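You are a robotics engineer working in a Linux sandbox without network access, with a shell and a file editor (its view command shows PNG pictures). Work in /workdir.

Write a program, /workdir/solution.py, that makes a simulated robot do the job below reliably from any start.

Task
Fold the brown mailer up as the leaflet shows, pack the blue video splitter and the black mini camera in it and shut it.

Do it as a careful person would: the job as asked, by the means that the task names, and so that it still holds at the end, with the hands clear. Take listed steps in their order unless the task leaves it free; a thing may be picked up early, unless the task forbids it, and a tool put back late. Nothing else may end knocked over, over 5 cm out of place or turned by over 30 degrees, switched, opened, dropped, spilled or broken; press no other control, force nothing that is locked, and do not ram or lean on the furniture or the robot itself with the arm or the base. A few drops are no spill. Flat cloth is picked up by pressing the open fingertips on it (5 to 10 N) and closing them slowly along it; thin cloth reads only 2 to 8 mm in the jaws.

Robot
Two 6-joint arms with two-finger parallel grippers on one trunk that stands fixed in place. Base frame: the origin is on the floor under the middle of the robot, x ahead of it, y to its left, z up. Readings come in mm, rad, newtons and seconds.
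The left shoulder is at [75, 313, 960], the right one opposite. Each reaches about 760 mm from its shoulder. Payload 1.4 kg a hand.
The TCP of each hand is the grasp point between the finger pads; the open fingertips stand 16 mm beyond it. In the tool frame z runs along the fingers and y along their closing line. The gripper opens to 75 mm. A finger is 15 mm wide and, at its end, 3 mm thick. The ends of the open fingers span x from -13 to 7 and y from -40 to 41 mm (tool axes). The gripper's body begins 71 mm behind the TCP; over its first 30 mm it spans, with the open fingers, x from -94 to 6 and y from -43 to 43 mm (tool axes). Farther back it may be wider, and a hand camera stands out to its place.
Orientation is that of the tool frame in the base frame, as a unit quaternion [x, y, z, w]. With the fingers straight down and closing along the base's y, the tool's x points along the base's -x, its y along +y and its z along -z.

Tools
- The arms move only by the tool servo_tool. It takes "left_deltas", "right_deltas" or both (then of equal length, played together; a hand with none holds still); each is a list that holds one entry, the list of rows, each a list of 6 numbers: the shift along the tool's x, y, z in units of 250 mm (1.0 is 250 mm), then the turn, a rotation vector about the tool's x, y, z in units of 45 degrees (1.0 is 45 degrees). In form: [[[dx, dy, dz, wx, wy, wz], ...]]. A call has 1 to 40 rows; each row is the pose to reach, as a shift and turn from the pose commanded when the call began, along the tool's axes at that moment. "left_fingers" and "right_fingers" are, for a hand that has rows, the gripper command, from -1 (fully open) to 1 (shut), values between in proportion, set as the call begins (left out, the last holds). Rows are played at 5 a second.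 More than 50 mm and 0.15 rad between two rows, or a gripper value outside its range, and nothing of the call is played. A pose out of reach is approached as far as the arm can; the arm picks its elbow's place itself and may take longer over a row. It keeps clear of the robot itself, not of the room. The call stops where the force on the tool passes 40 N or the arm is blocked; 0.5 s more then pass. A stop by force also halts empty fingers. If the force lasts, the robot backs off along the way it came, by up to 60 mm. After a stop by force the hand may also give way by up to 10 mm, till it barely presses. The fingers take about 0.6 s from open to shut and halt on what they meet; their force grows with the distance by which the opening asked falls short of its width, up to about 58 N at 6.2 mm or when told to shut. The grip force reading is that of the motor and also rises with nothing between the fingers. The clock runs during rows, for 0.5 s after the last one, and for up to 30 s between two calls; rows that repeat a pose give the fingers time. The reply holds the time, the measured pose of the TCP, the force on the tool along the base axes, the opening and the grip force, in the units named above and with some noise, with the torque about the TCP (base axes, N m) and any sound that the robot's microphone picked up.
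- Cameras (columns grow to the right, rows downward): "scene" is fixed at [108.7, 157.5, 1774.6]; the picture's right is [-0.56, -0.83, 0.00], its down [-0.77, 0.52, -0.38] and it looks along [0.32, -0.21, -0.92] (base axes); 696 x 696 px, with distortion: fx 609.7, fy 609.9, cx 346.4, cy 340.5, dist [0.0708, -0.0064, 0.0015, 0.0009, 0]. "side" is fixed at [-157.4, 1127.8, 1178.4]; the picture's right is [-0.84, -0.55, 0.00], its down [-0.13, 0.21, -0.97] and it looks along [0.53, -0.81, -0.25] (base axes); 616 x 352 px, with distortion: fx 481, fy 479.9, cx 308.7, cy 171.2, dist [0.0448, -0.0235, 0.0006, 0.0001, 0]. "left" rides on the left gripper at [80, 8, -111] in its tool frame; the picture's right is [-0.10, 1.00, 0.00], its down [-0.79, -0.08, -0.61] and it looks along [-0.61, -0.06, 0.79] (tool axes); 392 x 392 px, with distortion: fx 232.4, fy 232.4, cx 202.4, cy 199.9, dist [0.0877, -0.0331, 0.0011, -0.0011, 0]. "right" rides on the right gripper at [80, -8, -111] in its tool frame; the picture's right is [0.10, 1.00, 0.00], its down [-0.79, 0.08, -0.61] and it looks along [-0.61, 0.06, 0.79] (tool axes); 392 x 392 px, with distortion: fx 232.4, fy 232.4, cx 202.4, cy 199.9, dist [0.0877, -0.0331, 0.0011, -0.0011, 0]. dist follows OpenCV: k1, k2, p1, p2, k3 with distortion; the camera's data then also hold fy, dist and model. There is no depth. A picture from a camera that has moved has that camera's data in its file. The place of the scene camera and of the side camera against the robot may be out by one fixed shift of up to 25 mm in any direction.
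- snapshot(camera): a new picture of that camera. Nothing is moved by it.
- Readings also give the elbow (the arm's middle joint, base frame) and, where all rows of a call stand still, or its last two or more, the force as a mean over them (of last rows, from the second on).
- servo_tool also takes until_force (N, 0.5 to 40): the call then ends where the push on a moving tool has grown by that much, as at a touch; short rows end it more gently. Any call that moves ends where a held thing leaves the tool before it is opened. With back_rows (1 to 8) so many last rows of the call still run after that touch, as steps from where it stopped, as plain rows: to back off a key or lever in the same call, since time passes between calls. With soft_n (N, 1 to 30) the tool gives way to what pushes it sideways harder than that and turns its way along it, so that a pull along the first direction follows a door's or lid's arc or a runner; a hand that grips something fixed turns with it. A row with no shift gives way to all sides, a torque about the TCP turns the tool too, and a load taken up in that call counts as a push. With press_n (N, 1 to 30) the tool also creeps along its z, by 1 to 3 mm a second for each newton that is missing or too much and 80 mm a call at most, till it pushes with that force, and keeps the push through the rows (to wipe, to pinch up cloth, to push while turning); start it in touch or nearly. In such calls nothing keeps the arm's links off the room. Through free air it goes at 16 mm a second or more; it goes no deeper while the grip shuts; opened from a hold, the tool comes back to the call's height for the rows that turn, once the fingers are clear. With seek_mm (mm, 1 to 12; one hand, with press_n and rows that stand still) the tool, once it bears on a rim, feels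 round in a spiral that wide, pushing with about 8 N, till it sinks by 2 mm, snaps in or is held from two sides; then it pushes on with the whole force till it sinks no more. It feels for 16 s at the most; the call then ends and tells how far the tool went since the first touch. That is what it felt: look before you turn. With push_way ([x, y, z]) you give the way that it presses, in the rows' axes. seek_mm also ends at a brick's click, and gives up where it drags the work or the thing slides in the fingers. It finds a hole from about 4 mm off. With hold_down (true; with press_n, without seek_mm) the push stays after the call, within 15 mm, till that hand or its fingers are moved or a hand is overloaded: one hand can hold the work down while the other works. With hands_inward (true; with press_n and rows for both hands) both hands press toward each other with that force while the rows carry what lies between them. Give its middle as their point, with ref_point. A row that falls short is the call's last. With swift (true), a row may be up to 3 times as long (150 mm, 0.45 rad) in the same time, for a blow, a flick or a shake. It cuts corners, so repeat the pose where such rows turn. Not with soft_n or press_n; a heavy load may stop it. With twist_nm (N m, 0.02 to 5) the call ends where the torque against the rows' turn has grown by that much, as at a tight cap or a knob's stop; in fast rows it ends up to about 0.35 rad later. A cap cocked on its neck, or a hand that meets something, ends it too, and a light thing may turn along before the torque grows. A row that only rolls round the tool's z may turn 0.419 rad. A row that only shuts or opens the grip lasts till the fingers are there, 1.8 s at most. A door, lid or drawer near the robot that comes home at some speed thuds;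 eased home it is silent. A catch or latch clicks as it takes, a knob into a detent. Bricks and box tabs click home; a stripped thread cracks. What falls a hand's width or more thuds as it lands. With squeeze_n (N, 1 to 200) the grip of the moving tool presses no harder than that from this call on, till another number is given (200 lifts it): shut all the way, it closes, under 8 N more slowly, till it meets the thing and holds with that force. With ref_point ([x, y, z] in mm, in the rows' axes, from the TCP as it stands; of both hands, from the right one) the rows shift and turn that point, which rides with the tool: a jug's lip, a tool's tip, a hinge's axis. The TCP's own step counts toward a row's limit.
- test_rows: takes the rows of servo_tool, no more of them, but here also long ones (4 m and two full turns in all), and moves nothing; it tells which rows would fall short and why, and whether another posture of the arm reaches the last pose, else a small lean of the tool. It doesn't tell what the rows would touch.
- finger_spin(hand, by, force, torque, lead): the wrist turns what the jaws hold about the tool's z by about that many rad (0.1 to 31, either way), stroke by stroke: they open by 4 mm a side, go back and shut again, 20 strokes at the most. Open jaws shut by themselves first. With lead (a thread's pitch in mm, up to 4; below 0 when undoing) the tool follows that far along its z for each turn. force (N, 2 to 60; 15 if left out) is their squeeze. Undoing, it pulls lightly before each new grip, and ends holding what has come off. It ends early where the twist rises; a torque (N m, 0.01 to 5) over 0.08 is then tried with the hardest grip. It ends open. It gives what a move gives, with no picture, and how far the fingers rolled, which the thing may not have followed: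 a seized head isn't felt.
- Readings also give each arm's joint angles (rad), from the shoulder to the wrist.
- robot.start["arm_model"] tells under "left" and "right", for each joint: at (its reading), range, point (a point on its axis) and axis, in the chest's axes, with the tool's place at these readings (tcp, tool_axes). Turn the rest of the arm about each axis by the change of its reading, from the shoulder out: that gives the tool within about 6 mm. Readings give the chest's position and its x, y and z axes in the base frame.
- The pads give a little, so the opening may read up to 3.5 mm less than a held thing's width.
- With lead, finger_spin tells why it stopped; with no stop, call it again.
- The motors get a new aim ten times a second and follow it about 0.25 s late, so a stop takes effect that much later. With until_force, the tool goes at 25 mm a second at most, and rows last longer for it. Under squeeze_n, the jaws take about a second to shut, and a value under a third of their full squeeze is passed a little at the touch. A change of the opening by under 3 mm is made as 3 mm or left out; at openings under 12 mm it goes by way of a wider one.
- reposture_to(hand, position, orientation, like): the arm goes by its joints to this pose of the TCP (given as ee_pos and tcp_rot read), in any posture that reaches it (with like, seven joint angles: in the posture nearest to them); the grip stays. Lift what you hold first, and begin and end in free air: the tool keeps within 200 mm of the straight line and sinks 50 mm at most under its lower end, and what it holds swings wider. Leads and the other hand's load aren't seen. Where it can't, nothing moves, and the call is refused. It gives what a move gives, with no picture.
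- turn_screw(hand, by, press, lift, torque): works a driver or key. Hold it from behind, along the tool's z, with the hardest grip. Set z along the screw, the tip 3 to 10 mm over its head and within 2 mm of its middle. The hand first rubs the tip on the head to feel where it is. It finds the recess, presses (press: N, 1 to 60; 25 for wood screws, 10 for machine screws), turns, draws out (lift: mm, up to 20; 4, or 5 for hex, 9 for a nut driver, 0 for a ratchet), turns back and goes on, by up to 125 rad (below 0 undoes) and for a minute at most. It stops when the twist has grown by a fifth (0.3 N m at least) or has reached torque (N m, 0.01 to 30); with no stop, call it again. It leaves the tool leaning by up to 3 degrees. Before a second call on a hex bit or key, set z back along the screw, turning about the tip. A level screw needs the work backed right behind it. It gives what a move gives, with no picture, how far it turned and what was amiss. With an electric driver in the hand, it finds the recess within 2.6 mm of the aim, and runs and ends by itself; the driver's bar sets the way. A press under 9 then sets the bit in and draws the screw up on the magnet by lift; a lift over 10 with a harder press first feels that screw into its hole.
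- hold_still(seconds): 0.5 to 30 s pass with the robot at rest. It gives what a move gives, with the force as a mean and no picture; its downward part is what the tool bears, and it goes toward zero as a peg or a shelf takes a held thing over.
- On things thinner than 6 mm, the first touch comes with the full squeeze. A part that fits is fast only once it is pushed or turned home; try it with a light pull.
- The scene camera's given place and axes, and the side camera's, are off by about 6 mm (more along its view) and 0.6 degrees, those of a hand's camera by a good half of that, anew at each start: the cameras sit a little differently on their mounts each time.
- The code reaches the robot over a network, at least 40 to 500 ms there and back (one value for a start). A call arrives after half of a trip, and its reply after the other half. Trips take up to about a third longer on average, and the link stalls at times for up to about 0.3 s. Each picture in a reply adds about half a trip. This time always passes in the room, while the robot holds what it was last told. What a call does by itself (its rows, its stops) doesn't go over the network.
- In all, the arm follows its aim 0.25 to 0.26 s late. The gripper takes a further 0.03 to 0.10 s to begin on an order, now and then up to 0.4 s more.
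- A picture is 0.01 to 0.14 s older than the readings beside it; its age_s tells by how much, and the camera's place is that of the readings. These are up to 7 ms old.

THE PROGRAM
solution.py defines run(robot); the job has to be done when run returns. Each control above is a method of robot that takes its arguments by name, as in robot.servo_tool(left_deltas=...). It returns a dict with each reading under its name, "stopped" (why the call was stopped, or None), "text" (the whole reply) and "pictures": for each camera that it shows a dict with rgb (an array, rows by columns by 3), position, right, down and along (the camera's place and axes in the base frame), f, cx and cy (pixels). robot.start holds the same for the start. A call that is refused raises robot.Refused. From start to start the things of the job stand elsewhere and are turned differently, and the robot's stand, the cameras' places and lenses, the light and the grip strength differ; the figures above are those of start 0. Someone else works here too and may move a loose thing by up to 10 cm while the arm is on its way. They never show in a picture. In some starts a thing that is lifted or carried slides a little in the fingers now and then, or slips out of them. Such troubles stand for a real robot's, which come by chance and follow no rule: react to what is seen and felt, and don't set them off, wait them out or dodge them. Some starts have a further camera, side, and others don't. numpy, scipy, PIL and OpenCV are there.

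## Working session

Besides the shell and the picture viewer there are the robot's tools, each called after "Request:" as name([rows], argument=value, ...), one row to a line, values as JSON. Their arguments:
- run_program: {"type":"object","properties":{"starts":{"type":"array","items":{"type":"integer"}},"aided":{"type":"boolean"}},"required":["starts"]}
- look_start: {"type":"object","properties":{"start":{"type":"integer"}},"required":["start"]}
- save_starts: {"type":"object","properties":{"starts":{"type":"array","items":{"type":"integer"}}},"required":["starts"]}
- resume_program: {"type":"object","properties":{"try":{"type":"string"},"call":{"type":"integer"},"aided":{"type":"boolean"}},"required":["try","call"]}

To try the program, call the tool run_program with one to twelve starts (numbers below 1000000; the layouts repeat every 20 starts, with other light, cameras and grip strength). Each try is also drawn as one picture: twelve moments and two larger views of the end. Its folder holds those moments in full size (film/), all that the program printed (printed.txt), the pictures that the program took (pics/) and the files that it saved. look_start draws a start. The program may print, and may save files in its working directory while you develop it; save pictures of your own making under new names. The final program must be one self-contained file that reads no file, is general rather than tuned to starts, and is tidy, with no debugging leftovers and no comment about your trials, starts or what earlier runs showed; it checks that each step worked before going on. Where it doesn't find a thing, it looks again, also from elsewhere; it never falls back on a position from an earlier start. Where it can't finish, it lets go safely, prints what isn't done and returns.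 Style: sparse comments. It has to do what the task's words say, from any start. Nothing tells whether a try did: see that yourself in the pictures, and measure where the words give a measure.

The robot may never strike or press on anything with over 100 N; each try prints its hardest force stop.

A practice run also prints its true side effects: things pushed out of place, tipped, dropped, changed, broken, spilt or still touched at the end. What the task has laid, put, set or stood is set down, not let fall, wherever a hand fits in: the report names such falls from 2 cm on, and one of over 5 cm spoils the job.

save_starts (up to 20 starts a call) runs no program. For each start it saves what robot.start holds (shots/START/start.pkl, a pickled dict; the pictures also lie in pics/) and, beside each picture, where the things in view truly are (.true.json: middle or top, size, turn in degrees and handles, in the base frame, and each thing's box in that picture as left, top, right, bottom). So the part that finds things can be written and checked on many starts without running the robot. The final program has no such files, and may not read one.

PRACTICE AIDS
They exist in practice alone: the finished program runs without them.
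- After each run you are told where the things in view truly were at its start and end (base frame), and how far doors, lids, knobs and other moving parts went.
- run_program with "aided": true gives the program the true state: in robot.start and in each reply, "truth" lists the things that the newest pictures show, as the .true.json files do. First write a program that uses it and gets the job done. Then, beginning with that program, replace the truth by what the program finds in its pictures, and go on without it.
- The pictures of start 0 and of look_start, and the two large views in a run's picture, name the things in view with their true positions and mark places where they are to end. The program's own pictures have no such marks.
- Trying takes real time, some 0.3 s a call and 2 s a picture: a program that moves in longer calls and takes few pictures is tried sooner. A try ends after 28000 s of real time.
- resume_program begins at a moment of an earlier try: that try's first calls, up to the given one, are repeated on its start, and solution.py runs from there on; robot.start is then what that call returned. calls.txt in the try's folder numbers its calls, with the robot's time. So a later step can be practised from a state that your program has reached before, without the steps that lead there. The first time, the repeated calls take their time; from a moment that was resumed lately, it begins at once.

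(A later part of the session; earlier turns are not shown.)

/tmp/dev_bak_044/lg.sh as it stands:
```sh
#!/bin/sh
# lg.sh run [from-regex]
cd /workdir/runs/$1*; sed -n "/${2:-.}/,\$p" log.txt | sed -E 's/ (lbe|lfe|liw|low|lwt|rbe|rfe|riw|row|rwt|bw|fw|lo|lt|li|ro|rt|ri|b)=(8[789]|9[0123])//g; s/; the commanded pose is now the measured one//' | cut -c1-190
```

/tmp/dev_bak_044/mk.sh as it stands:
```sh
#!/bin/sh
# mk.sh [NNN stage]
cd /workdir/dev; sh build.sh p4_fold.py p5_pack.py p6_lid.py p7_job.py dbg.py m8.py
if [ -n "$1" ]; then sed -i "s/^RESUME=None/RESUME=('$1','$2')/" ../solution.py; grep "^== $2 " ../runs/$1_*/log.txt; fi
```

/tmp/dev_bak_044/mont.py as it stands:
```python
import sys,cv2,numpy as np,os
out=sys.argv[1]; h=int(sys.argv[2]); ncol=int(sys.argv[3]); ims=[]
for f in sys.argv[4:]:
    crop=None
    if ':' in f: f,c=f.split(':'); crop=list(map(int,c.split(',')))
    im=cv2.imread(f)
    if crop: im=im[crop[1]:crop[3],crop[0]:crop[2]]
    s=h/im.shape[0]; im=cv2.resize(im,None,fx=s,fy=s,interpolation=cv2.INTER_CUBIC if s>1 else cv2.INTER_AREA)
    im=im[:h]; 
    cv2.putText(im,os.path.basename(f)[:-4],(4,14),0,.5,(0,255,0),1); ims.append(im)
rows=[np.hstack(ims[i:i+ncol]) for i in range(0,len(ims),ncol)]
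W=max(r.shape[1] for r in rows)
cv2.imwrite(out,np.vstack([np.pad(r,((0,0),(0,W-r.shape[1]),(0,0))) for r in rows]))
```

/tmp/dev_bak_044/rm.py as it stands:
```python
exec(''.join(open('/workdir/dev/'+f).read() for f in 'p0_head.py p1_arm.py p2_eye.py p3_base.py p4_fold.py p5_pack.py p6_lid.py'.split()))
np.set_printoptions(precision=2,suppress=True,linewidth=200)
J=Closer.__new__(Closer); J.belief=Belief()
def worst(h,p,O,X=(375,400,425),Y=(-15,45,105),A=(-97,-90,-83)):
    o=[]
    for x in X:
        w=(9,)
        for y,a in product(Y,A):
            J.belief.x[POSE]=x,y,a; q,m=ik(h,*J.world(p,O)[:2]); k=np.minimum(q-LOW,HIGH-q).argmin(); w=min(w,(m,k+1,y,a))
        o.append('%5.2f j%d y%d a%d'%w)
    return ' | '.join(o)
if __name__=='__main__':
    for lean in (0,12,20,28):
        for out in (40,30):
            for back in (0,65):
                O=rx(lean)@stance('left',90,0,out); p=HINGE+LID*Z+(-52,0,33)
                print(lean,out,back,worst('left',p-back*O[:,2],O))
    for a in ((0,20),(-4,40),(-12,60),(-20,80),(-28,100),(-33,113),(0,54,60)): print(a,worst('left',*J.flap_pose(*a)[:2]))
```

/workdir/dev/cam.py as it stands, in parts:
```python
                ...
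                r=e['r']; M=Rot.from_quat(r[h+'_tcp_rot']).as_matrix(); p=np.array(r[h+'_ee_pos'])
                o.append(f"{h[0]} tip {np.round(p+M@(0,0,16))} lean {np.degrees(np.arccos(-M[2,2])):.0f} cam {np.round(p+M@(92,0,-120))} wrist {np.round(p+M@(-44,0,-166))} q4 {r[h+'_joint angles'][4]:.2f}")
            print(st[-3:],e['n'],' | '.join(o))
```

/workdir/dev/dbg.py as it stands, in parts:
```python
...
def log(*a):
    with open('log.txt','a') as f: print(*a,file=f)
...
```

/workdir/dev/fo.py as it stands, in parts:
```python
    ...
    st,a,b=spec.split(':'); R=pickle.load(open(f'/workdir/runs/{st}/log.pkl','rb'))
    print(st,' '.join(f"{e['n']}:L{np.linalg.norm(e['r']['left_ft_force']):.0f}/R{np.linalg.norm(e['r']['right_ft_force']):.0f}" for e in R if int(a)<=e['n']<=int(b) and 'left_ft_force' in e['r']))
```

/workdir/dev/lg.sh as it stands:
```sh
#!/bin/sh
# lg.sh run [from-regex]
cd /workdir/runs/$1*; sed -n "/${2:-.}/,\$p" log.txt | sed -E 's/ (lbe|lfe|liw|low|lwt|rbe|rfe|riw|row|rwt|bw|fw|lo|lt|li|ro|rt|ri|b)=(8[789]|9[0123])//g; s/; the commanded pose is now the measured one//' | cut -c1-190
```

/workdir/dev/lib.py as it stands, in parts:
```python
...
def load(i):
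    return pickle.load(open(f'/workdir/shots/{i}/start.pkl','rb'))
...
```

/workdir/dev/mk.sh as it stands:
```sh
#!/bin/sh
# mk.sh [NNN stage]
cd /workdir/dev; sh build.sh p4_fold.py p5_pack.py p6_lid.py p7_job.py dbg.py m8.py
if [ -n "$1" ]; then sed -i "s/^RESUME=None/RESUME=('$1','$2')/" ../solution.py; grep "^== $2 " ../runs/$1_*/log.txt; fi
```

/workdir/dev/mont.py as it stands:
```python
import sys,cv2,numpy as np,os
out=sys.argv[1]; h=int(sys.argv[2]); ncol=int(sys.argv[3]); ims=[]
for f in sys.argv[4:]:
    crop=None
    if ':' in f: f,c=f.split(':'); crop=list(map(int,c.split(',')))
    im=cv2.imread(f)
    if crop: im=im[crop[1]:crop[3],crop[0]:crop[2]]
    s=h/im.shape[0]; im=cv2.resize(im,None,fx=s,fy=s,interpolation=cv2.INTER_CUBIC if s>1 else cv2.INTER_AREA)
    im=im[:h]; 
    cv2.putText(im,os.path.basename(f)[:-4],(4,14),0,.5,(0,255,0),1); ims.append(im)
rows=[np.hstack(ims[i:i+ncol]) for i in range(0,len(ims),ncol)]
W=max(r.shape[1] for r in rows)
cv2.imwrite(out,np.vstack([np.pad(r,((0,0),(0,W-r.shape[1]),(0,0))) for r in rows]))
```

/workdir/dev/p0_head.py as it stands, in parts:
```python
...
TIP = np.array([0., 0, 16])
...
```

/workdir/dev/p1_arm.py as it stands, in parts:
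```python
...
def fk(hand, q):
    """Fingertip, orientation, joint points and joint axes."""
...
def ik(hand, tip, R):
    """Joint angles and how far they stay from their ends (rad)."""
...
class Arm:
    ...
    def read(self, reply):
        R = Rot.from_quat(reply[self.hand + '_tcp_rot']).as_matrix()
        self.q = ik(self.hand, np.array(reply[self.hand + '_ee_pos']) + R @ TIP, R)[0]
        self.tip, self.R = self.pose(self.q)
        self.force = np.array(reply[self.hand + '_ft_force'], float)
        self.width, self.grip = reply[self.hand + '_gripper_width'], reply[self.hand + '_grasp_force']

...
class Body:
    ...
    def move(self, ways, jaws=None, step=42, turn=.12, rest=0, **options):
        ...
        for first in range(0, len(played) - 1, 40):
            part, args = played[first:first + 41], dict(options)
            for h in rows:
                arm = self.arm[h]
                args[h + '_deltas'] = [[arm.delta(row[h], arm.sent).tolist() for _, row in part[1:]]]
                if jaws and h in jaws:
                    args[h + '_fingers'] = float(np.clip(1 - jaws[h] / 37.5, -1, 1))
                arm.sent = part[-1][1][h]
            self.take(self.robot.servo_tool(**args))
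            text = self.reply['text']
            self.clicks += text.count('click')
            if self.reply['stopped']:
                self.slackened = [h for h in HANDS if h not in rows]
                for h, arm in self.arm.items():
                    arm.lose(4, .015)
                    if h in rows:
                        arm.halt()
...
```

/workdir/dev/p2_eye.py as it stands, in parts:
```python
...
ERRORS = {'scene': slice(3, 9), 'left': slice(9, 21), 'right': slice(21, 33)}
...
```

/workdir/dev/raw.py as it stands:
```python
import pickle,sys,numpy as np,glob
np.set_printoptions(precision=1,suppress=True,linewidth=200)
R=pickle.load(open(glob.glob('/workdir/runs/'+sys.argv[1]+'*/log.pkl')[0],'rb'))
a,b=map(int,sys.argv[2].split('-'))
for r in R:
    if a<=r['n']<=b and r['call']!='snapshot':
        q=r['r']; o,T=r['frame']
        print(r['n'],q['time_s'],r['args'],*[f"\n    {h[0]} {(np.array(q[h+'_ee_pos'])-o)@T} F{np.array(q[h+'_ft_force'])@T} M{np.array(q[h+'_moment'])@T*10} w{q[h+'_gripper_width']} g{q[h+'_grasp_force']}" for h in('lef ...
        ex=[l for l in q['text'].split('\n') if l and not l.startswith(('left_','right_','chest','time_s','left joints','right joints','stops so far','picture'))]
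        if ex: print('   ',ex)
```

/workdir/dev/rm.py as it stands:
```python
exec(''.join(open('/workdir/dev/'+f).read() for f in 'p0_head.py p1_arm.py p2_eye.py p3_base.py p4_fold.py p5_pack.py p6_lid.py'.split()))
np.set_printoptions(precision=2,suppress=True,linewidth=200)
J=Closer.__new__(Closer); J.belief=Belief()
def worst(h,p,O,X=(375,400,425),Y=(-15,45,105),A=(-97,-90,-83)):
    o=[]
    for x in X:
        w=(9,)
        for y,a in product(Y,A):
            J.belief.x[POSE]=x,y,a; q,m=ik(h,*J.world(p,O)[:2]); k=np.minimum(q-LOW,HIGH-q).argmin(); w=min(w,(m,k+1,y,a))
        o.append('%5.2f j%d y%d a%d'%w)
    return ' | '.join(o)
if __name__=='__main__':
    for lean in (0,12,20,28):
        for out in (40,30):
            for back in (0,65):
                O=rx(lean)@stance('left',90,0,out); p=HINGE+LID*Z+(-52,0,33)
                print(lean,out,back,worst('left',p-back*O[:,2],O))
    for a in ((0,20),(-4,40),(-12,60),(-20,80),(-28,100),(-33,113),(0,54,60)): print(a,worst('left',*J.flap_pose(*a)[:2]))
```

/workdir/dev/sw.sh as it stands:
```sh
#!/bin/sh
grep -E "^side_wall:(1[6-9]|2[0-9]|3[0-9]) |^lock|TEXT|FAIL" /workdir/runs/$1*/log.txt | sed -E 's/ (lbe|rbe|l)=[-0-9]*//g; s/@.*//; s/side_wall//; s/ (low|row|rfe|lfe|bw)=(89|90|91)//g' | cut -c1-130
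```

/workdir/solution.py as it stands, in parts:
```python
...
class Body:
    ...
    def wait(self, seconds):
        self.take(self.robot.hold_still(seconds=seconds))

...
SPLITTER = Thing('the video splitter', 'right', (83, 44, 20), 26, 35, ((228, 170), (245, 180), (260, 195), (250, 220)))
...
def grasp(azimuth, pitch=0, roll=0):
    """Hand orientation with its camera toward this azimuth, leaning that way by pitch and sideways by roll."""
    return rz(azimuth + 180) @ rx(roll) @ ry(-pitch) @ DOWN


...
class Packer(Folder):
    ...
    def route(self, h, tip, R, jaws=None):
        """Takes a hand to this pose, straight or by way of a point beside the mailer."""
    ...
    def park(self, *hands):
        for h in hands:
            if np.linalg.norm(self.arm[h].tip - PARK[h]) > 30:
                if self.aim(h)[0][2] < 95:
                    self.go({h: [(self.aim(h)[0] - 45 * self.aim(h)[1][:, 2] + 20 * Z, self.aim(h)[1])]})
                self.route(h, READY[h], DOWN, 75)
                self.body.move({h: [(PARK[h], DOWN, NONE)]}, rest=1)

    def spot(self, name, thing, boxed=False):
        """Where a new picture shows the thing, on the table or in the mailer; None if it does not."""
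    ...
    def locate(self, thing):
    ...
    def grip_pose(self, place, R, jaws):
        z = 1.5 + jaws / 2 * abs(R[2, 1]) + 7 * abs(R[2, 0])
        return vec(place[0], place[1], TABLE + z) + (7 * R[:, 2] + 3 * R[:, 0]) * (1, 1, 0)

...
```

View /tmp/a.png

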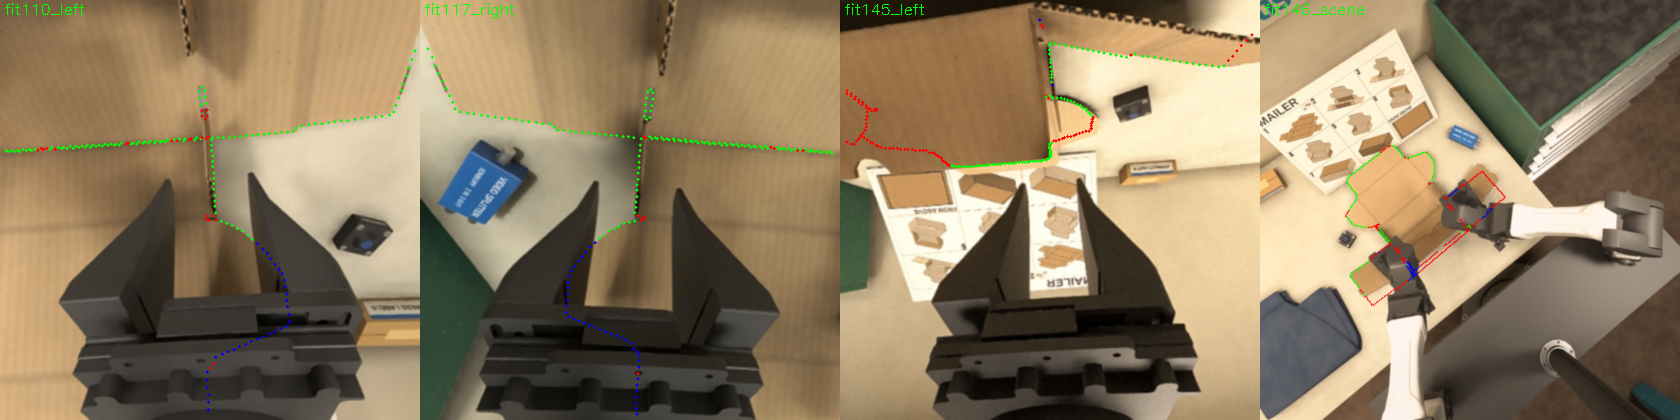

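```bash
cd /workdir/dev && F() { sh lg.sh $1 "$2" | sed -E 's/ (lbe|rbe|lfe|rfe|liw|riw|lwt|rwt)=(9[0-9]|8[5-9])//g; s/ l=-?[01] / /; s/ \(the readings.*//' | grep -v "^  see"; }; for s in 317 328; do F 044_start$s "== fears" | grep -B3 -A2 -m1 "limit" | cut -c1-150; echo; done;  F 044_start312 "== sides" | grep -B2 -A2 -m1 "limit" | cut -c1-150; echo; F 044_start322 "== sides" | grep -A32 -m1 "blocked" | cut -c1-150
```

```text
side_wall:20 #140 253s L -96,31,35 e4,-3,-3 F0,0,3 w60/0 liw=40 row=15 @396,100,-88
side_wall:21 #141 254s L -95,33,32 e6,-1,-1 F1,0,2 w43/1 liw=47 row=15 @396,100,-88
   TEXT ['stopped in row 3 (right hand): the force on the tool passed its limit at 40 N
lock:6 #142 256s L -103,36,34 e0,0,0 F-1,-1,-0 w8/58 liw=104 lwt=76 row=14 @399,99,-88 tilt 1
lock:11 #143 257s R 106,22,21 e-0,-6,-8 F-1,0,9 w2/58 liw=104 lwt=76 row=14 @398,99,-88 tilt 1

   TEXT ['stopped in row 5 (right hand): the arm was blocked']
lock:10 #182 324s R 101,31,23 e0,0,0 F2,-1,6 w10/5 @414,103,-84 tilt 1
lock:11 #183 325s L -109,-14,47 e-3,-5,-3 F-0,2,4 w9/54 @412,104,-83
lock:11 #184 326s R 100,29,23 e-1,-2,-4 F2,-0,0 w10/5 @411,104,-84
lock:12 #185 327s R 103,28,21 e-2,-6,-12 F-2,1,-1 w30/0 @411,104,-84
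side_wall:23 #186 328s R 110,-20,34 e5,-12,-16 F3,-1,-0 w30/0 @411,104,-84
side_walls:6 #187 330s L -107,-11,49 e-2,-3,-1 F-2,-3,0 w9/54 @411,103,-84
side_walls:7 #188 331s L -105,-12,48 e-0,-4,-2 F0,-2,1 w30/0 @411,102,-84
side_walls:8 #189 332s L -104,-31,114 e1,-3,-1 F-1,-1,-3 w30/0 | R 106,-33,101 e1,-6,-14 F-1,2,-1 w30/0 @411,102,-84
route:11 #190 334s L -120,-155,243 e-0,-2,-2 F-1,-3,-2 w75/0 @411,102,-84
park:6 #191 336s L -394,-189,242 e-2,-1,-3 F1,-2,-0 w75/0 @411,102,-84
route:11 #192 339s R 282,-173,245 e1,2,0 F-0,-1,-1 w75/0 @411,102,-84
park:6 #193 341s R 549,-236,244 e2,5,-1 F-1,-2,-2 w75/0 @411,102,-84
== splitter call 193 wall 959
  SPOT scene the video splitter boxed None 0.94 0.91 0.91 true [('570,-124,750', -153.0, 0)] local None
  SPOT scene the video splitter  558,-139,25 0.93 0.91 0.90 true [('570,-124,750', -153.0, 0)] local 236,135,0
  GRIP room,az,pitch,roll,jaws 17,205,10,0,75
unpark:3 #196 344s R 278,-173,239 e-2,3,-6 F1,-2,-2 w75/0 @411,102,-84
route:11 #197 346s R 242,116,56 e1,-7,-11 F3,-9,-1 w75/0 @411,102,-84
  SPOT right the video splitter  578,-138,22 0.90 0.88 0.78 true [('570,-124,750', -153.0, 0)] local 236,155,0
   TEXT ['the right forearm leant on something, up to 21 N', 'stopped in row 4 (right hand): the arm was blocked (forearm on something outside)']
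pick:17 #199 348s R 234,154,70 e0,0,0 F2,-11,4 w75/0 @411,102,-84
  UPSET ('right',)
   TEXT ['the right forearm leant on something, up to 18 N', 'stopped in row 2 (right hand): the arm was blocked']
back_off:5 #200 349s R 237,130,43 e0,0,0 F2,-10,-3 w75/0 @411,102,-84
  UPSET ('right',)
back_off:5 #201 351s R 240,115,28 e3,-15,-15 F9,-30,-4 w75/0 @411,102,-84
   TEXT ['stopped in row 1 (right hand): the force on the tool passed its limit at 40 N
back_off:6 #202 351s R 243,104,14 e0,0,0 F-2,6,-2 w75/0 @411,102,-84
  UPSET ('right',)
back_off:5 #203 353s R 243,104,12 e-0,1,-2 F-3,8,-1 w75/0 @411,102,-84
back_off:6 #204 354s R 240,112,57 e-2,10,13 F2,-7,0 w75/0 @411,102,-84
   TEXT ['stopped in row 3 (right hand): the force on the tool passed its limit at 40 N
```

```bash
cd /workdir/dev && F() { sh lg.sh $1 "$2" | sed -E 's/ (lbe|rbe|lfe|rfe|liw|riw|lwt|rwt)=(9[0-9]|8[5-9])//g; s/ l=-?[01] / /; s/ \(the readings.*//; s/ the video splitter//' | grep -v "^  see\|^park\|^unpark\|boxed None"; }; F 044_start317 "== clearS" | sed '/== earR/q' | grep "SPOT\|GRIP\|pick:18\|put:9" | cut -c1-150; F 044_start317 "== splitter" | head -36 | cut -c1-150; F 044_start318 "== flap" | sed -n '9,24p' | cut -c1-150
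```

```text
  SPOT scene  636,-154,74 0.88 0.87 0.85 true [('632,-157,750', -105.0, 0)] local 197,230,0
  GRIP room,az,pitch,roll,jaws 18,205,15,0,75
  GRIP room,az,pitch,roll,jaws 21,102,15,18,75
  SPOT right  638,-153,77 0.97 0.95 0.84 true [('632,-157,750', -105.0, 0)] local 196,232,0
pick:18 #35 62s R 195,242,21 e0,7,6 F-1,-0,2 w0/35 @376,7,-82
  SPOT scene  681,-148,94 0.87 0.83 0.82 true [('676,-152,750', -86.0, 0)] local 197,276,0
== splitter call 210 wall 984
  SPOT scene  678,-146,95 0.87 0.84 0.82 true [('676,-152,750', -86.0, 0)] local 213,269,0
  GRIP room,az,pitch,roll,jaws -9,123,45,18,75
route:11 #214 389s R 180,235,61 e-2,-1,-0 F5,-7,0 w75/0 @450,77,-63
  SPOT right  677,-139,96 0.96 0.94 true [('676,-152,750', -86.0, 0)] local 205,268,0
pick:17 #216 391s R 195,275,41 e-11,4,23 F-0,-1,8 w75/0 @464,63,-57 tilt 10
pick:18 #217 393s R 195,277,41 e-11,5,23 F0,1,8 w0/34 @464,62,-57 tilt 11
pick:22 #218 395s R 196,277,40 e-11,6,23 F0,-1,8 w75/0 @464,62,-57 tilt 12
pick:23 #219 396s R 175,230,54 e-1,-4,-8 F-3,6,-2 w75/0 @458,67,-57
  AGAIN splitter
route:11 #221 403s R 261,-162,245 e0,-2,0 F-0,0,-1 w75/0 @458,67,-57
  SPOT scene  678,-146,94 0.87 0.83 0.82 true [('676,-152,750', -86.0, 0)] local 213,269,0
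  GRIP room,az,pitch,roll,jaws -10,122,45,18,75
route:11 #226 416s R 181,236,62 e-2,-1,1 F3,-4,0 w75/0 @458,67,-57
  SPOT right  676,-139,97 0.95 0.92 true [('676,-152,750', -86.0, 0)] local 205,268,0
pick:17 #228 419s R 197,277,40 e-9,6,23 F1,-3,8 w75/0 @464,57,-53 tilt 13
pick:18 #229 421s R 196,278,40 e-10,7,22 F2,-1,8 w0/40 @464,57,-53 tilt 13
pick:22 #230 422s R 196,278,40 e-10,7,22 F1,-1,7 w75/0 @464,56,-53 tilt 14
pick:23 #231 424s R 175,232,56 e-1,-2,-6 F-5,9,-2 w75/0 @450,66,-55
  AGAIN splitter
route:11 #233 431s R 261,-160,246 e1,-0,1 F-0,0,-1 w75/0 @450,66,-55
  SPOT scene  678,-146,95 0.87 0.84 0.83 true [('676,-152,750', -86.0, 0)] local 213,269,0
  GRIP room,az,pitch,roll,jaws -10,123,45,18,75
route:11 #238 444s R 180,237,62 e-3,0,1 F3,-4,-1 w75/0 @450,66,-55
  SPOT right  676,-139,96 0.96 0.94 true [('676,-152,750', -86.0, 0)] local 205,268,0
pick:17 #240 447s R 198,278,42 e-8,7,24 F0,-1,8 w75/0 @463,55,-51 tilt 17
pick:18 #241 449s R 201,280,40 e-5,9,22 F2,-3,8 w0/40 @464,53,-51 tilt 21
pick:22 #242 450s R 201,280,40 e-5,9,22 F1,1,6 w75/0 @464,53,-51 tilt 21
pick:23 #243 452s R 176,231,52 e0,-3,-9 F-2,5,-2 w75/0 @448,64,-53
  AGAIN splitter
route:11 #245 458s R 260,-160,245 e-0,-0,0 F0,0,-2 w75/0 @448,64,-53
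  SPOT scene  678,-148,95 0.88 0.84 0.83 true [('676,-152,750', -86.0, 0)] local 214,269,0
  GRIP room,az,pitch,roll,jaws -4,123,45,18,75
route:11 #250 472s R 183,236,63 e-1,0,2 F1,-2,1 w75/0 @448,64,-53
  SPOT right  677,-139,96 0.95 0.94 true [('676,-152,750', -86.0, 0)] local 206,268,0
pick:17 #252 474s R 204,269,15 e-3,-2,-3 F0,-2,3 w75/0 @458,56,-51
crease_fla:13 #257 436s L -55,92,175 e-3,4,4 F-1,-5,5 w2/60 bw=84 l=-21 llw=52 rlw=52 tf=108 @421,22,-87
crease_fla:14 #258 437s L -53,33,202 e-1,0,-2 F2,3,-1 w2/60 | R 106,-7,50 e1,1,-0 F1,-2,-0 w9/60 llw=52 rlw=50 tf=52 @421,22,-87
crease_fla:15 #259 439s L -53,33,204 e-1,0,0 F0,2,-1 w22/0 | R 106,-7,49 e1,1,-1 F1,-1,1 w35/0 l=-4 llw=52 rlw=48 tf=52 @421,22,-87
crease_fla:16 #260 440s L -91,-3,231 e-0,2,1 F3,3,2 w22/0 | R 103,-22,109 e-2,3,4 F-0,1,-1 w35/0 l=-4 llw=52 rlw=48 tf=52 @421,22,-87
  MEASURE right flap -0 true 52 lead 4.0
  AGAIN flap
route:11 #262 441s R 107,-23,107 e2,1,2 F-1,1,-1 w44/0 l=-4 llw=52 rlw=48 tf=52 @421,22,-87
crease_fla:4 #264 443s R 107,-9,50 e2,-1,-0 F-0,-1,2 w44/0 l=-4 llw=52 rlw=48 tf=52 @421,22,-87
crease_fla:5 #265 444s R 106,-9,49 e1,-1,-1 F-0,0,2 w9/60 l=-4 llw=52 rlw=48 tf=52 @420,20,-86
crease_fla:6 #266 445s R 105,-11,47 e-0,-3,-3 F2,-3,10 w9/60 l=-4 llw=52 rlw=48 tf=52 @420,20,-86
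route:11 #267 447s L -93,59,262 e1,1,-0 F-1,-1,-1 w56/0 l=-4 llw=52 rlw=48 tf=52 @420,20,-86
crease_fla:10 #268 449s L -52,73,218 e0,3,4 F-0,1,2 w56/0 l=-4 llw=52 rlw=48 tf=61 @420,20,-86
crease_fla:11 #269 450s L -51,72,213 e1,2,-1 F0,-1,-0 w0/42 l=-4 llw=52 rlw=48 tf=55 @420,20,-86
crease_fla:11 #270 452s L -51,73,213 e1,3,-1 F-0,-0,1 w40/0 l=-2 llw=52 rlw=48 tf=56 @420,20,-86
  UPSET ('left', 'right')
back_off:5 #271 453s L -51,74,214 e1,2,1 F-1,0,-0 w48/0 | R 106,-12,44 e1,-1,-3 F1,-1,-0 w30/0 llw=52 rlw=48 tf=56 @420,20,-86
```

```bash
cd /workdir/dev && for s in 317 328; do grep -B3 -A2 -m1 "limit" ../runs/044_start$s/log.txt | sed -E 's/ (lbe|rbe)=[0-9]+//g' | cut -c1-150; echo; done; python3 raw.py 044_start322 197-202 | cut -c1-420 | grep -v "^    l"; grep EDGE ../runs/044_start3*/log.txt | cut -c18- | tr '\n' ' '; ls ../runs/044_start322/film | tr '\n' ' '
```

```text
  see left OK 154 210 pose 429.5,57.5,-90.9 moved 1.6,0.2,-0.9 f=33 b=45
  see left OK 154 209 pose 429.6,57.4,-90.9 moved 0.2,-0.1,-0.0 f=33 b=46
  MEASURE left front 33 true 35 lead 19.9
   TEXT ['stopped in row 8 (right hand): the force on the tool passed its limit at 40 N (the readings are from after the stop); the commanded pose is 
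front_wall:14 #106 190s L -59,-120,30 e0,0,0 F1,0,0 w0/40 bw=46 fw=35 l=-1 @427,56,-91
  UPSET ('left',)

  see left OK 154 193 pose 421.5,59.6,-91.4 moved 3.1,1.7,-1.3 f=27 b=45
  see left OK 154 193 pose 421.7,59.7,-91.4 moved 0.1,0.1,-0.0 f=27 b=45
  MEASURE left front 27 true 26 lead 22.0
   TEXT ['stopped in row 7 (right hand): the force on the tool passed its limit at 40 N (the readings are from after the stop); the commanded pose is 
front_wall:14 #97 156s L -57,-125,22 e0,0,0 F0,-0,2 w0/44 bw=45 fw=26 l=-1 @414,54,-93
  UPSET ('left',)

197 346.5 {'right_fingers': -1.0} 
    r [219.9 126.2  79.5] F[ 2.7 -9.  -0.6] M[ 0.8 -0.1 -0.3] w74.8 g0.2
199 348.1 {} 
    r [211.7 162.   95.2] F[  1.9 -10.7   4.4] M[ 1.4 -0.7  0.3] w74.8 g0.0
    ['the right forearm leant on something, up to 21 N', 'stopped in row 4 (right hand): the arm was blocked (forearm on something outside); the commanded pose is now the measured one']
200 349.1 {'right_fingers': -1.0} 
    r [213.5 140.3  66.4] F[ 2.3 -9.6 -3.1] M[-0.2  0.  -0.3] w74.8 g0.1
    ['the right forearm leant on something, up to 18 N', 'stopped in row 2 (right hand): the arm was blocked; the commanded pose is now the measured one']
201 350.6 {'right_fingers': -1.0} 
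    r [216.3 126.2  50.1] F[  8.6 -29.7  -4.2] M[ 0.4 -0.5  0.1] w74.8 g0.0
202 351.3 {} 
    r [219.5 115.6  35.8] F[-2.5  5.7 -1.5] M[-0.5 -0.1 -0.1] w74.8 g0.1
    ['stopped in row 1 (right hand): the force on the tool passed its limit at 40 N (the readings are from after the stop); the commanded pose is now the measured one']
312/log.txt:  EDGE -229.0 -208 313/log.txt:  EDGE -376.0 -358 314/log.txt:  EDGE -226.0 -208 315/log.txt:  EDGE -277.0 -258 316/log.txt:  EDGE -274.0 -258 317/log.txt:  EDGE -277.0 -258 318/log.txt:  EDGE -328.0 -308 319/log.txt:  EDGE -283.0 -258 320/log.txt:  EDGE -223.0 -208 322/log.txt:  EDGE -232.0 -208 328/log.txt:  EDGE -274.0 -258 331/log.txt:  EDGE -376.0 -358 00_0s.png 01_21s.png 02_48s.png 03_91s.png 04_130s.png 05_190s.png 06_237s.png 07_329s.png 08_390s.png 09_448s.png 10_518s.png 11_569s.png 
```

```bash
cd /workdir/dev && python3 - <<'E'
import pickle
exec(open('/workdir/dev/rm.py').read().split("if __name__")[0])
np.set_printoptions(precision=0)
R=pickle.load(open('../runs/044_start322/log.pkl','rb'))
for r in R:
    if r['n'] in(196,197,199,200,201):
        q=r['r']; Rm=Rot.from_quat(q['right_tcp_rot']).as_matrix(); qq=ik('right',np.array(q['right_ee_pos'])+Rm@TIP,Rm)[0]
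        tip,_,P,ax=fk('right',qq); print(r['n'],'tip',tip,'elbow',P[2],q['right_elbow'],'knuckle',P[3],'wrist',P[4],'housing',P[4]-62*ax[4],np.degrees(qq))
    if r['n']==198:
        np.set_printoptions(precision=1); print(r['belief'][0][ERRORS['right']],r['belief'][0][ERRORS['scene']],r['belief'][0][:3]); np.set_printoptions(precision=0)
E
sh lg.sh 044_start322 "== splitter" | sed -n '22,44p' | sed -E 's/ \(the readings.*//; s/ (lbe|rbe|lfe|rfe|liw|riw|lwt|rwt)=[0-9]+//g' | cut -c1-130; grep -h -A8 "tool cabinet" /workdir/shots/2/pics/*scene*.true.json | tr -d ' \n' | cut -c1-500; cat ../runs/044_start322/printed.txt | tail -5
```

```text
196 tip [ 262. -180.  980.] elbow [  67. -297. 1224.] [66.9, -296.9, 1223.9] knuckle [ 296. -192. 1237.] wrist [ 300. -190. 1163.] housing [ 356. -164. 1166.] [ 25.  -3. 103.  76.  88.  25.]
197 tip [ 551. -121.  804.] elbow [ 302. -215. 1078.] [302.1, -215.0, 1078.1] knuckle [ 539. -131. 1063.] wrist [ 555. -125.  991.] housing [ 612. -105. 1005.] [19. 63. 44. 60. 87. -5.]
[-1.3  1.1 -0.5  4.1  2.1 -1.9 -0.1 -0.  -0.6  0.2  0.   0. ] [-3.2 -1.9 -1.2 -0.1  0.2 -1.6] [409.7  89.5 -86.8]
199 tip [ 588. -110.  820.] elbow [ 318. -210. 1035.] [318.1, -209.8, 1035.1] knuckle [ 553. -128. 1077.] wrist [ 575. -121. 1007.] housing [ 630. -101. 1026.] [19. 74. 20. 68. 87. -4.]
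200 tip [ 565. -114.  791.] elbow [ 319. -204. 1025.] [319.0, -204.1, 1024.0] knuckle [ 554. -117. 1051.] wrist [ 569. -112.  978.] housing [626. -91. 991.] [20. 76. 22. 70. 89. -4.]
201 tip [ 550. -118.  774.] elbow [ 316. -205. 1036.] [316.1, -205.1, 1035.1] knuckle [ 553. -118. 1034.] wrist [ 564. -114.  961.] housing [621. -92. 971.] [20. 73. 31. 67. 89. -4.]
  UPSET ('right',)
back_off:5 #206 357s R 242,103,43 e2,-7,-6 F-2,8,-2 w75/0 l=0 @411,102,-84
   TEXT ['stopped in row 2 (right hand): the force on the tool passed its limit at 40 N
back_off:6 #207 358s R 244,96,28 e0,0,0 F2,-8,-5 w75/0 l=0 @411,102,-84
  UPSET ('right',)
back_off:5 #208 360s R 240,106,40 e-4,10,12 F-4,9,-1 w75/0 l=0 @411,102,-84
back_off:6 #209 361s R 236,120,91 e-8,24,33 F2,-9,0 w75/0 l=0 @411,102,-84
back_off:7 #210 362s R 236,118,160 e-7,22,20 F-0,1,0 w75/0 l=0 @411,102,-84
  AGAIN splitter
route:11 #211 365s R 280,-185,251 e0,-9,6 F1,2,3 w75/0 l=0 @411,102,-84
park:6 #212 367s R 548,-232,238 e1,9,-7 F-1,-1,-1 w75/0 @411,102,-84
  SPOT scene the video splitter boxed None 0.92 0.91 0.91 true [('572,-128,750', -155.0, 0)] local None
  SPOT scene the video splitter  559,-143,24 0.92 0.91 0.90 true [('572,-128,750', -155.0, 0)] local 241,136,0
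  GRIP room,az,pitch,roll,jaws 17,204,10,0,75
unpark:3 #215 370s R 274,-167,242 e-6,8,-3 F2,-3,-2 w75/0 l=0 @411,102,-84
route:11 #216 373s R 241,143,86 e-5,19,20 F3,-9,-1 w75/0 l=0 @411,102,-84
  SPOT right the video splitter  607,-134,22 0.81 0.79 0.77 true [('572,-128,750', -155.0, 0)] local 235,184,0
  GRIP room,az,pitch,roll,jaws 23,202,25,0,75
route:11 #218 375s R 246,153,51 e3,-5,-12 F-2,8,0 w75/0 l=0 @411,102,-84
  SPOT right the video splitter  548,-152,22 0.88 0.85 0.73 true [('572,-128,750', -155.0, 0)] local 249,124,0
  GRIP room,az,pitch,roll,jaws 22,202,10,0,75
route:11 #220 376s R 251,110,67 e-2,-2,0 F2,-4,-1 w75/0 l=0 @411,102,-84
  SPOT right the video splitter  558,-147,23 0.97 0.94 0.89 true [('572,-128,750', -155.0, 0)] local 244,134,0
The mailer is packed and shut.
```

```bash
cd /workdir/runs && python3 ../dev/mont.py /tmp/a.png 520 3 044_start322/film/08_390s.png $(ls 044_start317/pics/*right.png | tail -7 | head -1) 044_start317/film/10*.png
```

```text
(no output)
```

View /tmp/a.png

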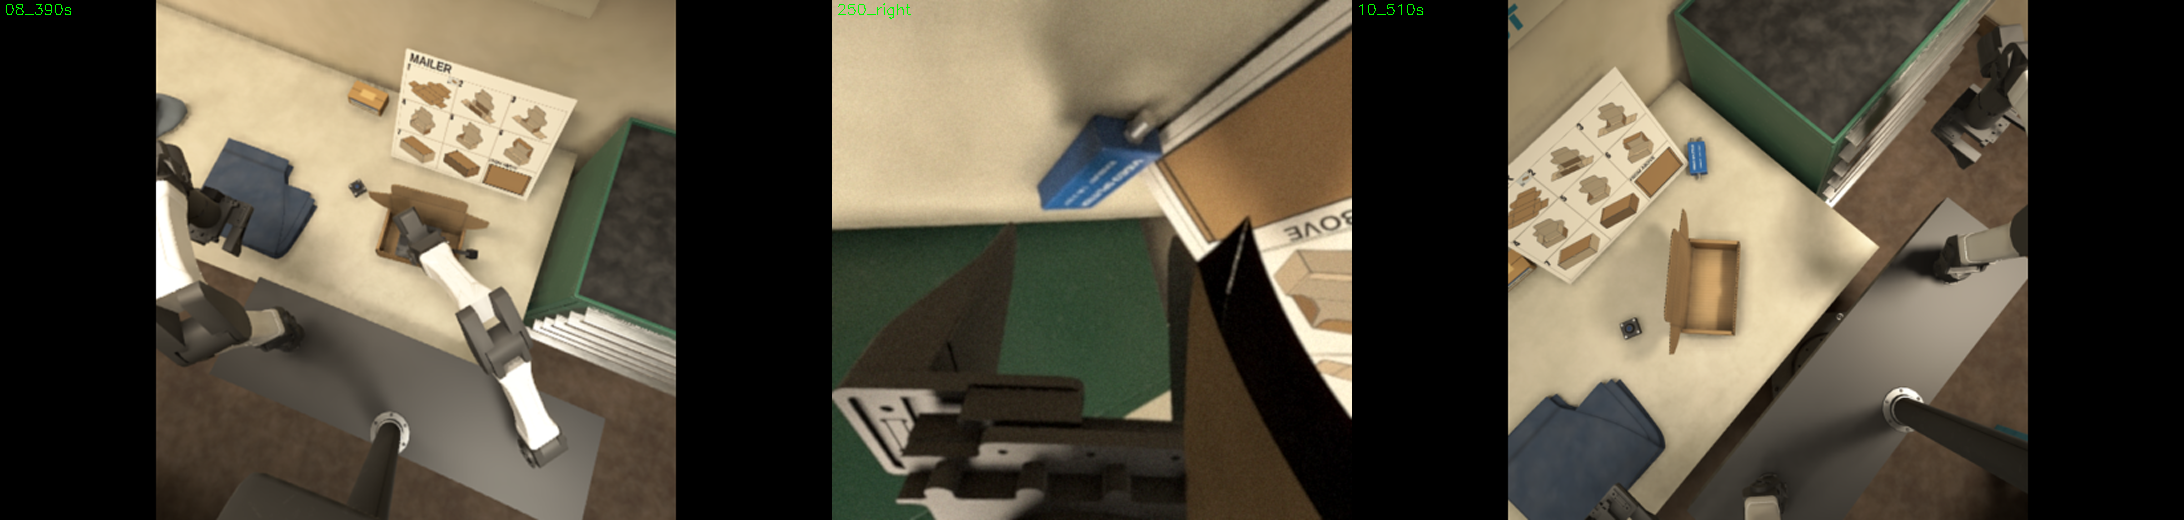

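```bash
cd /workdir/dev && python3 - <<'E'
import pickle,glob
exec(open('/workdir/dev/rm.py').read().split("if __name__")[0])
np.set_printoptions(precision=0)
R=pickle.load(open('../runs/044_start322/log.pkl','rb'))
for r in R:
    if r['n'] in(197,198,216,217,218,219,220,221):
        q=r['r']; print(r['n'],r['call'],q.get('time_s'),q.get('right_ee_pos'),q.get('right_ft_force'),np.degrees(q.get('right_joint angles',[0])),list(q)[:3] if r['n']==198 else '')
# how much does the hand move between a move's end and the next snapshot
rows=[]
for f in glob.glob('../runs/04[34]_start*/log.pkl'):
    R=pickle.load(open(f,'rb'))
    for a,b in zip(R,R[1:]):
        if b['call']=='snapshot' and a['call']=='servo_tool' and b['args']['camera']!='scene' and 'right_ee_pos' in b['r']:
            h=b['args']['camera']; d=np.linalg.norm(np.subtract(a['r'][h+'_ee_pos'],b['r'][h+'_ee_pos'])); rows.append((d,f[17:20],b['n'],h,np.degrees(b['r'][h+'_joint angles'][3])))
rows.sort(reverse=True); print(len(rows),np.percentile([r[0] for r in rows],(50,90,99))*10 if rows else 0)
for r in rows[:14]: print('%.1f %s %d %s q3=%.0f'%r)
E
```

```text
197 servo_tool 346.5 [548.1, -123.0, 819.5] [-8.8, -3.2, -0.6] [19. 63.  0. 44. 60. 87. -5.] 
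198 snapshot None None None [0.] ['stopped', 'text', 'taken']
216 servo_tool 372.9 [572.6, -120.4, 851.5] [-9.3, -3.5, -0.7] [19. 64.  0. 36. 62. 87. -4.] 
217 snapshot None None None [0.] 
218 servo_tool 374.7 [581.3, -126.3, 818.2] [8.2, 2.9, 0.0] [17. 54.  0. 65. 34. 86. -4.] 
219 snapshot None None None [0.] 
220 servo_tool 376.4 [542.2, -133.1, 830.9] [-4.2, -2.1, -0.6] [18. 57.  0. 54. 54. 87. -3.] 
221 snapshot None None None [0.] 
0 0
```

```bash
cd /workdir/dev && cat > still.py <<'E'
import pickle,glob,json,sys,os
exec(open('/workdir/dev/rm.py').read().split("if __name__")[0])
rows=[]
for d in glob.glob('../runs/'+sys.argv[1]+'_start*'):
    R=pickle.load(open(d+'/log.pkl','rb')); J=[f for f in sorted(glob.glob(d+'/pics/*.json')) if 'true' not in f and '/000_' not in f]
    snaps=[i for i,r in enumerate(R) if r['call']=='snapshot']
    if len(J)!=len(snaps): print('mismatch',d,len(J),len(snaps)); continue
    for i,f in zip(snaps,J):
        h=R[i]['args']['camera']
        if h=='scene': continue
        a=next(r for r in R[i::-1] if r['call']!='snapshot')['r']; Rm=Rot.from_quat(a[h+'_tcp_rot']).as_matrix()
        m=Rm.T@(np.array(json.load(open(f))['position'])-a[h+'_ee_pos'])
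        rows.append([d[-3:],R[i]['n'],h,np.degrees(a[h+'_joint angles'][3]),m])
out=[]
for s,n,h,q,m in rows:
    med=np.median([r[4] for r in rows if r[0]==s and r[2]==h],0); out.append((np.linalg.norm(m-med),s,n,h,q))
out.sort(reverse=True); print(len(out),np.percentile([o[0] for o in out],(50,90,99)))
for o in out[:12]: print('%.1f %s #%d %s q3=%.0f'%o)
for lo in range(30,160,15): 
    v=[o[0] for o in out if lo<=o[4]<lo+15]; print(lo,len(v),'%.1f %.1f'%(np.median(v),max(v)) if v else '')
E
python3 still.py '04[34]'
```

```text
1027 [0.52 1.18 1.76]
2.4 319 #98 left q3=130
2.1 310 #214 left q3=60
2.0 319 #100 left q3=112
2.0 311 #233 left q3=110
1.9 328 #238 left q3=71
1.9 313 #227 left q3=106
1.8 311 #238 left q3=110
1.8 304 #97 left q3=127
1.8 319 #94 left q3=124
1.8 304 #249 left q3=122
1.8 305 #98 left q3=131
1.8 320 #104 left q3=136
30 32 0.7 1.5
45 149 0.5 1.8
60 89 0.7 2.1
75 110 0.6 1.6
90 203 0.4 1.6
105 261 0.5 2.0
120 173 0.7 2.4
135 10 1.2 1.8
150 0 
```

```bash
cd /workdir/dev && cat > pic.py <<'E'
import pickle,glob,sys
def pic(run,n):
    d=glob.glob('/workdir/runs/'+run+'*')[0]; R=pickle.load(open(d+'/log.pkl','rb')); J=[f for f in sorted(glob.glob(d+'/pics/*.png')) if '/000_' not in f]
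    S=[r['n'] for r in R if r['call']=='snapshot']; return J[len(J)-len(S)+S.index(n)]
if __name__=='__main__': print(*[pic(sys.argv[1],int(n)) for n in sys.argv[2:]])
E
python3 mont.py /tmp/a.png 380 4 $(python3 pic.py 044_start322 198 217 219 221); for f in $(python3 pic.py 044_start322 198 217 219 221); do python3 -c "
import json;j=json.load(open('${f%.png}.json'));print(j['position'],j['along'],j.get('age_s'))"; done
```

```text
[458.6, -176.0, 909.6] [0.6677, 0.394, -0.6317] 0.04
[475.5, -174.8, 931.9] [0.7308, 0.4062, -0.5487] 0.024
[472.0, -183.2, 878.4] [0.8079, 0.4201, -0.4133] 0.041
[448.1, -182.5, 917.0] [0.7076, 0.3685, -0.603] 0.02
```

View /tmp/a.png

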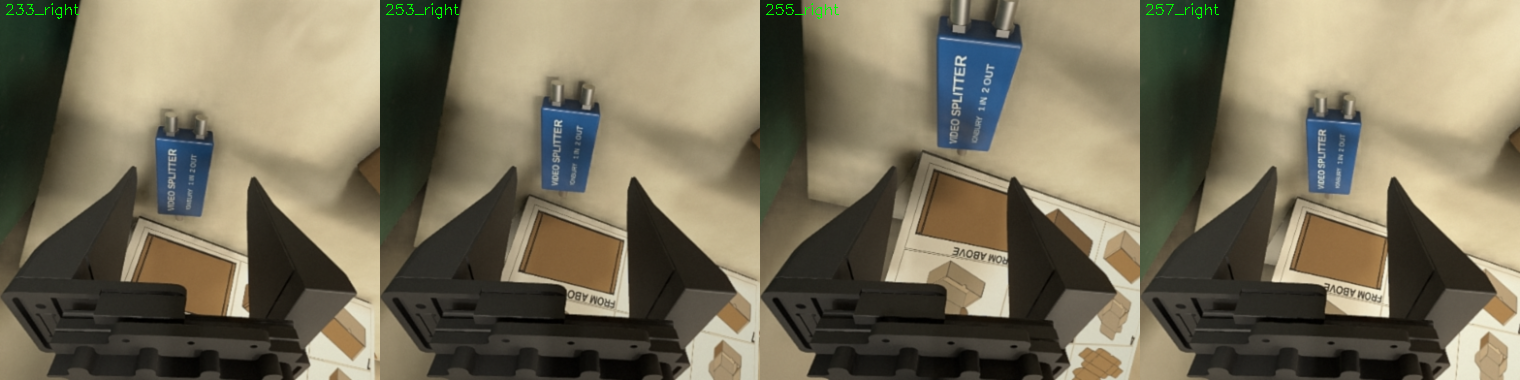

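```bash
cd /workdir/dev && cat > tweak.py <<'E'
def _probe(job):
    b=job.body; thing=SPLITTER; h='right'
    place=job.locate(thing)
    def show(t):
        r=b.reply; log(t,r['time_s'],np.round(r['right_ee_pos']),np.round(r['right_ft_force']),np.round(np.degrees(r['right_joint angles']),1).tolist())
    for pitch,az in((10,205),(20,205),(10,205)):
        R=grasp(az,pitch,0)
        job.route(h,job.grip_pose(place,R,75)-65*R[:,2],R,75); show('route')
        for k in range(3):
            job.spot(h,thing); b.wait(.5); show('wait')
        b.wait(2); show('long'); job.spot(h,thing)
        job.park(h)
job.work=lambda:_probe(job)
E
sh mk.sh 044 splitter | grep 322; sed -i 's/^    with suppress(OSError): exec(open(.\/workdir\/dev\/tweak.py.).read(),globals())/    with suppress(OSError): exec(open("\/workdir\/dev\/tweak.py").read(),{**globals(),"job":job} if "job.work" in open("\/workdir\/dev\/tweak.py").read() else globals())/' m8.py; sh mk.sh 044 splitter >/dev/null; grep -n tweak ../solution.py
```

```text
../runs/044_start322/log.txt:== splitter call 193 wall 959
1606:    with suppress(OSError): exec(open("/workdir/dev/tweak.py").read(),{**globals(),"job":job} if "job.work" in open("/workdir/dev/tweak.py").read() else globals())
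```

Request:
resume_program(try="044_start322", call=193, aided=true)

```text
start 322: the program crashed; ended at 395 s after 40 calls; force stops 0; side effects: none; picture: runs/045_start322/film.png
truly, at the start (base frame, mm): brown mailer middle [278.0, 110.0, 741.0], turned -84.0 degrees; blue video splitter middle [457.0, -160.0, 750.0], turned -155.0 degrees; brown mailer inside top [282.0, 111.0, 743.0], turned -84.0 degrees; black mini camera middle [500.0, 337.0, 751.0], turned -38.0 degrees; folded work shorts middle [358.0, 578.0, 764.0], turned -89.0 degrees; top tool cabinet drawer middle [501.0, -600.0, 872.0], slid to 0.0 (shut 0.0, open 375.0); folded work shorts middle [352.0, 569.0, 748.0], turned -91.0 degrees; brown mailer left inner wall middle [254.0, 326.0, 741.0], turned to 0.0 degrees (shut 90.0, open 0.0); second tool cabinet drawer middle [501.0, -600.0, 779.0], slid to 0.0 (shut 0.0, open 375.0); brown mailer left wall top middle [258.0, 289.0, 741.0], turned to 0.0 degrees (shut 90.0, open 0.0); brown mailer right inner wall middle [303.0, -105.0, 741.0], turned to 0.0 degrees (shut 90.0, open 0.0); brown mailer left outer wall middle [262.0, 252.0, 741.0], turned to -0.0 degrees (shut 90.0, open 0.0); brown mailer right wall top middle [299.0, -68.0, 741.0], turned to 0.0 degrees (shut 90.0, open 0.0); brown mailer left front ear middle [172.0, 231.0, 741.0], turned to -0.0 degrees (shut 90.0, open 0.0); third tool cabinet drawer middle [501.0, -600.0, 685.0], slid to 0.0 (shut 0.0, open 375.0); brown mailer left back ear middle [355.0, 251.0, 741.0], turned to 0.0 degrees (shut 90.0, open 0.0)
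truly, at the end (base frame, mm): brown mailer middle [411.0, 102.0, 741.0], turned -84.0 degrees; blue video splitter middle [570.0, -124.0, 750.0], turned -153.0 degrees; brown mailer inside top [415.0, 103.0, 743.0], turned -84.0 degrees; black mini camera middle [504.0, 337.0, 751.0], turned -35.0 degrees; folded work shorts middle [358.0, 578.0, 764.0], turned -89.0 degrees; folded work shorts middle [352.0, 569.0, 748.0], turned -91.0 degrees; top tool cabinet drawer middle [501.0, -600.0, 872.0], slid to 0.0 (shut 0.0, open 375.0); second tool cabinet drawer middle [501.0, -600.0, 779.0], slid to 0.0 (shut 0.0, open 375.0); brown mailer left lid wing middle [458.0, 230.0, 867.0], turned to -1.1 degrees (shut 90.0, open 0.0); brown mailer left wall top middle [400.0, 207.0, 810.0], turned to 88.7 degrees (shut 90.0, open 0.0); brown mailer left front ear middle [367.0, 203.0, 774.0], turned to 89.5 degrees (shut 90.0, open 0.0); brown mailer left outer wall middle [399.0, 210.0, 776.0], turned to 89.6 degrees (shut 90.0, open 0.0); brown mailer left inner wall middle [400.0, 203.0, 776.0], turned to 90.6 degrees (shut 90.0, open 0.0); brown mailer left back ear middle [432.0, 210.0, 774.0], turned to 89.5 degrees (shut 90.0, open 0.0); third tool cabinet drawer middle [501.0, -600.0, 685.0], slid to 0.0 (shut 0.0, open 375.0)
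truly, parts that move: top tool cabinet drawer slides from 0 (shut) to 375 (open) mm: 0 at the start, 0 to 0 on the way, 0 at the end; brown mailer left inner wall turns from 90 (shut) to 0 (open) degrees: 0 at the start, 0 to 108 on the way, 90.6 at the end; second tool cabinet drawer slides from 0 (shut) to 375 (open) mm: 0 at the start, 0 to 0 on the way, 0 at the end; brown mailer left wall top turns from 90 (shut) to 0 (open) degrees: 0 at the start, 0 to 97.9 on the way, 88.7 at the end; brown mailer right inner wall turns from 90 (shut) to 0 (open) degrees: 0 at the start, 0 to 108.7 on the way, 89.5 at the end; brown mailer left outer wall turns from 90 (shut) to 0 (open) degrees: -0 at the start, -0.2 to 90.4 on the way, 89.6 at the end; brown mailer right wall top turns from 90 (shut) to 0 (open) degrees: 0 at the start, 0 to 98.1 on the way, 89.9 at the end; brown mailer left front ear turns from 90 (shut) to 0 (open) degrees: -0 at the start, -78.4 to 172 on the way, 89.5 at the end
Traceback (most recent call last):
  File "solution.py", line 1608, in run
    finally: mark(job,'end')
             ~~~~^^^^^^^^^^^
  File "solution.py", line 1495, in mark
    pickle.dump(st,open(f'state_{name}.pkl','wb')); pickle.dump(REC,open('log.pkl','wb'))
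    ~~~~~~~~~~~^^^^^^^^^^^^^^^^^^^^^^^^^^^^^^^^^^^
_pickle.PicklingError: Can't pickle <function <lambda> at 0x7f5af983bb00>: import of module '<run_path>' failed
```

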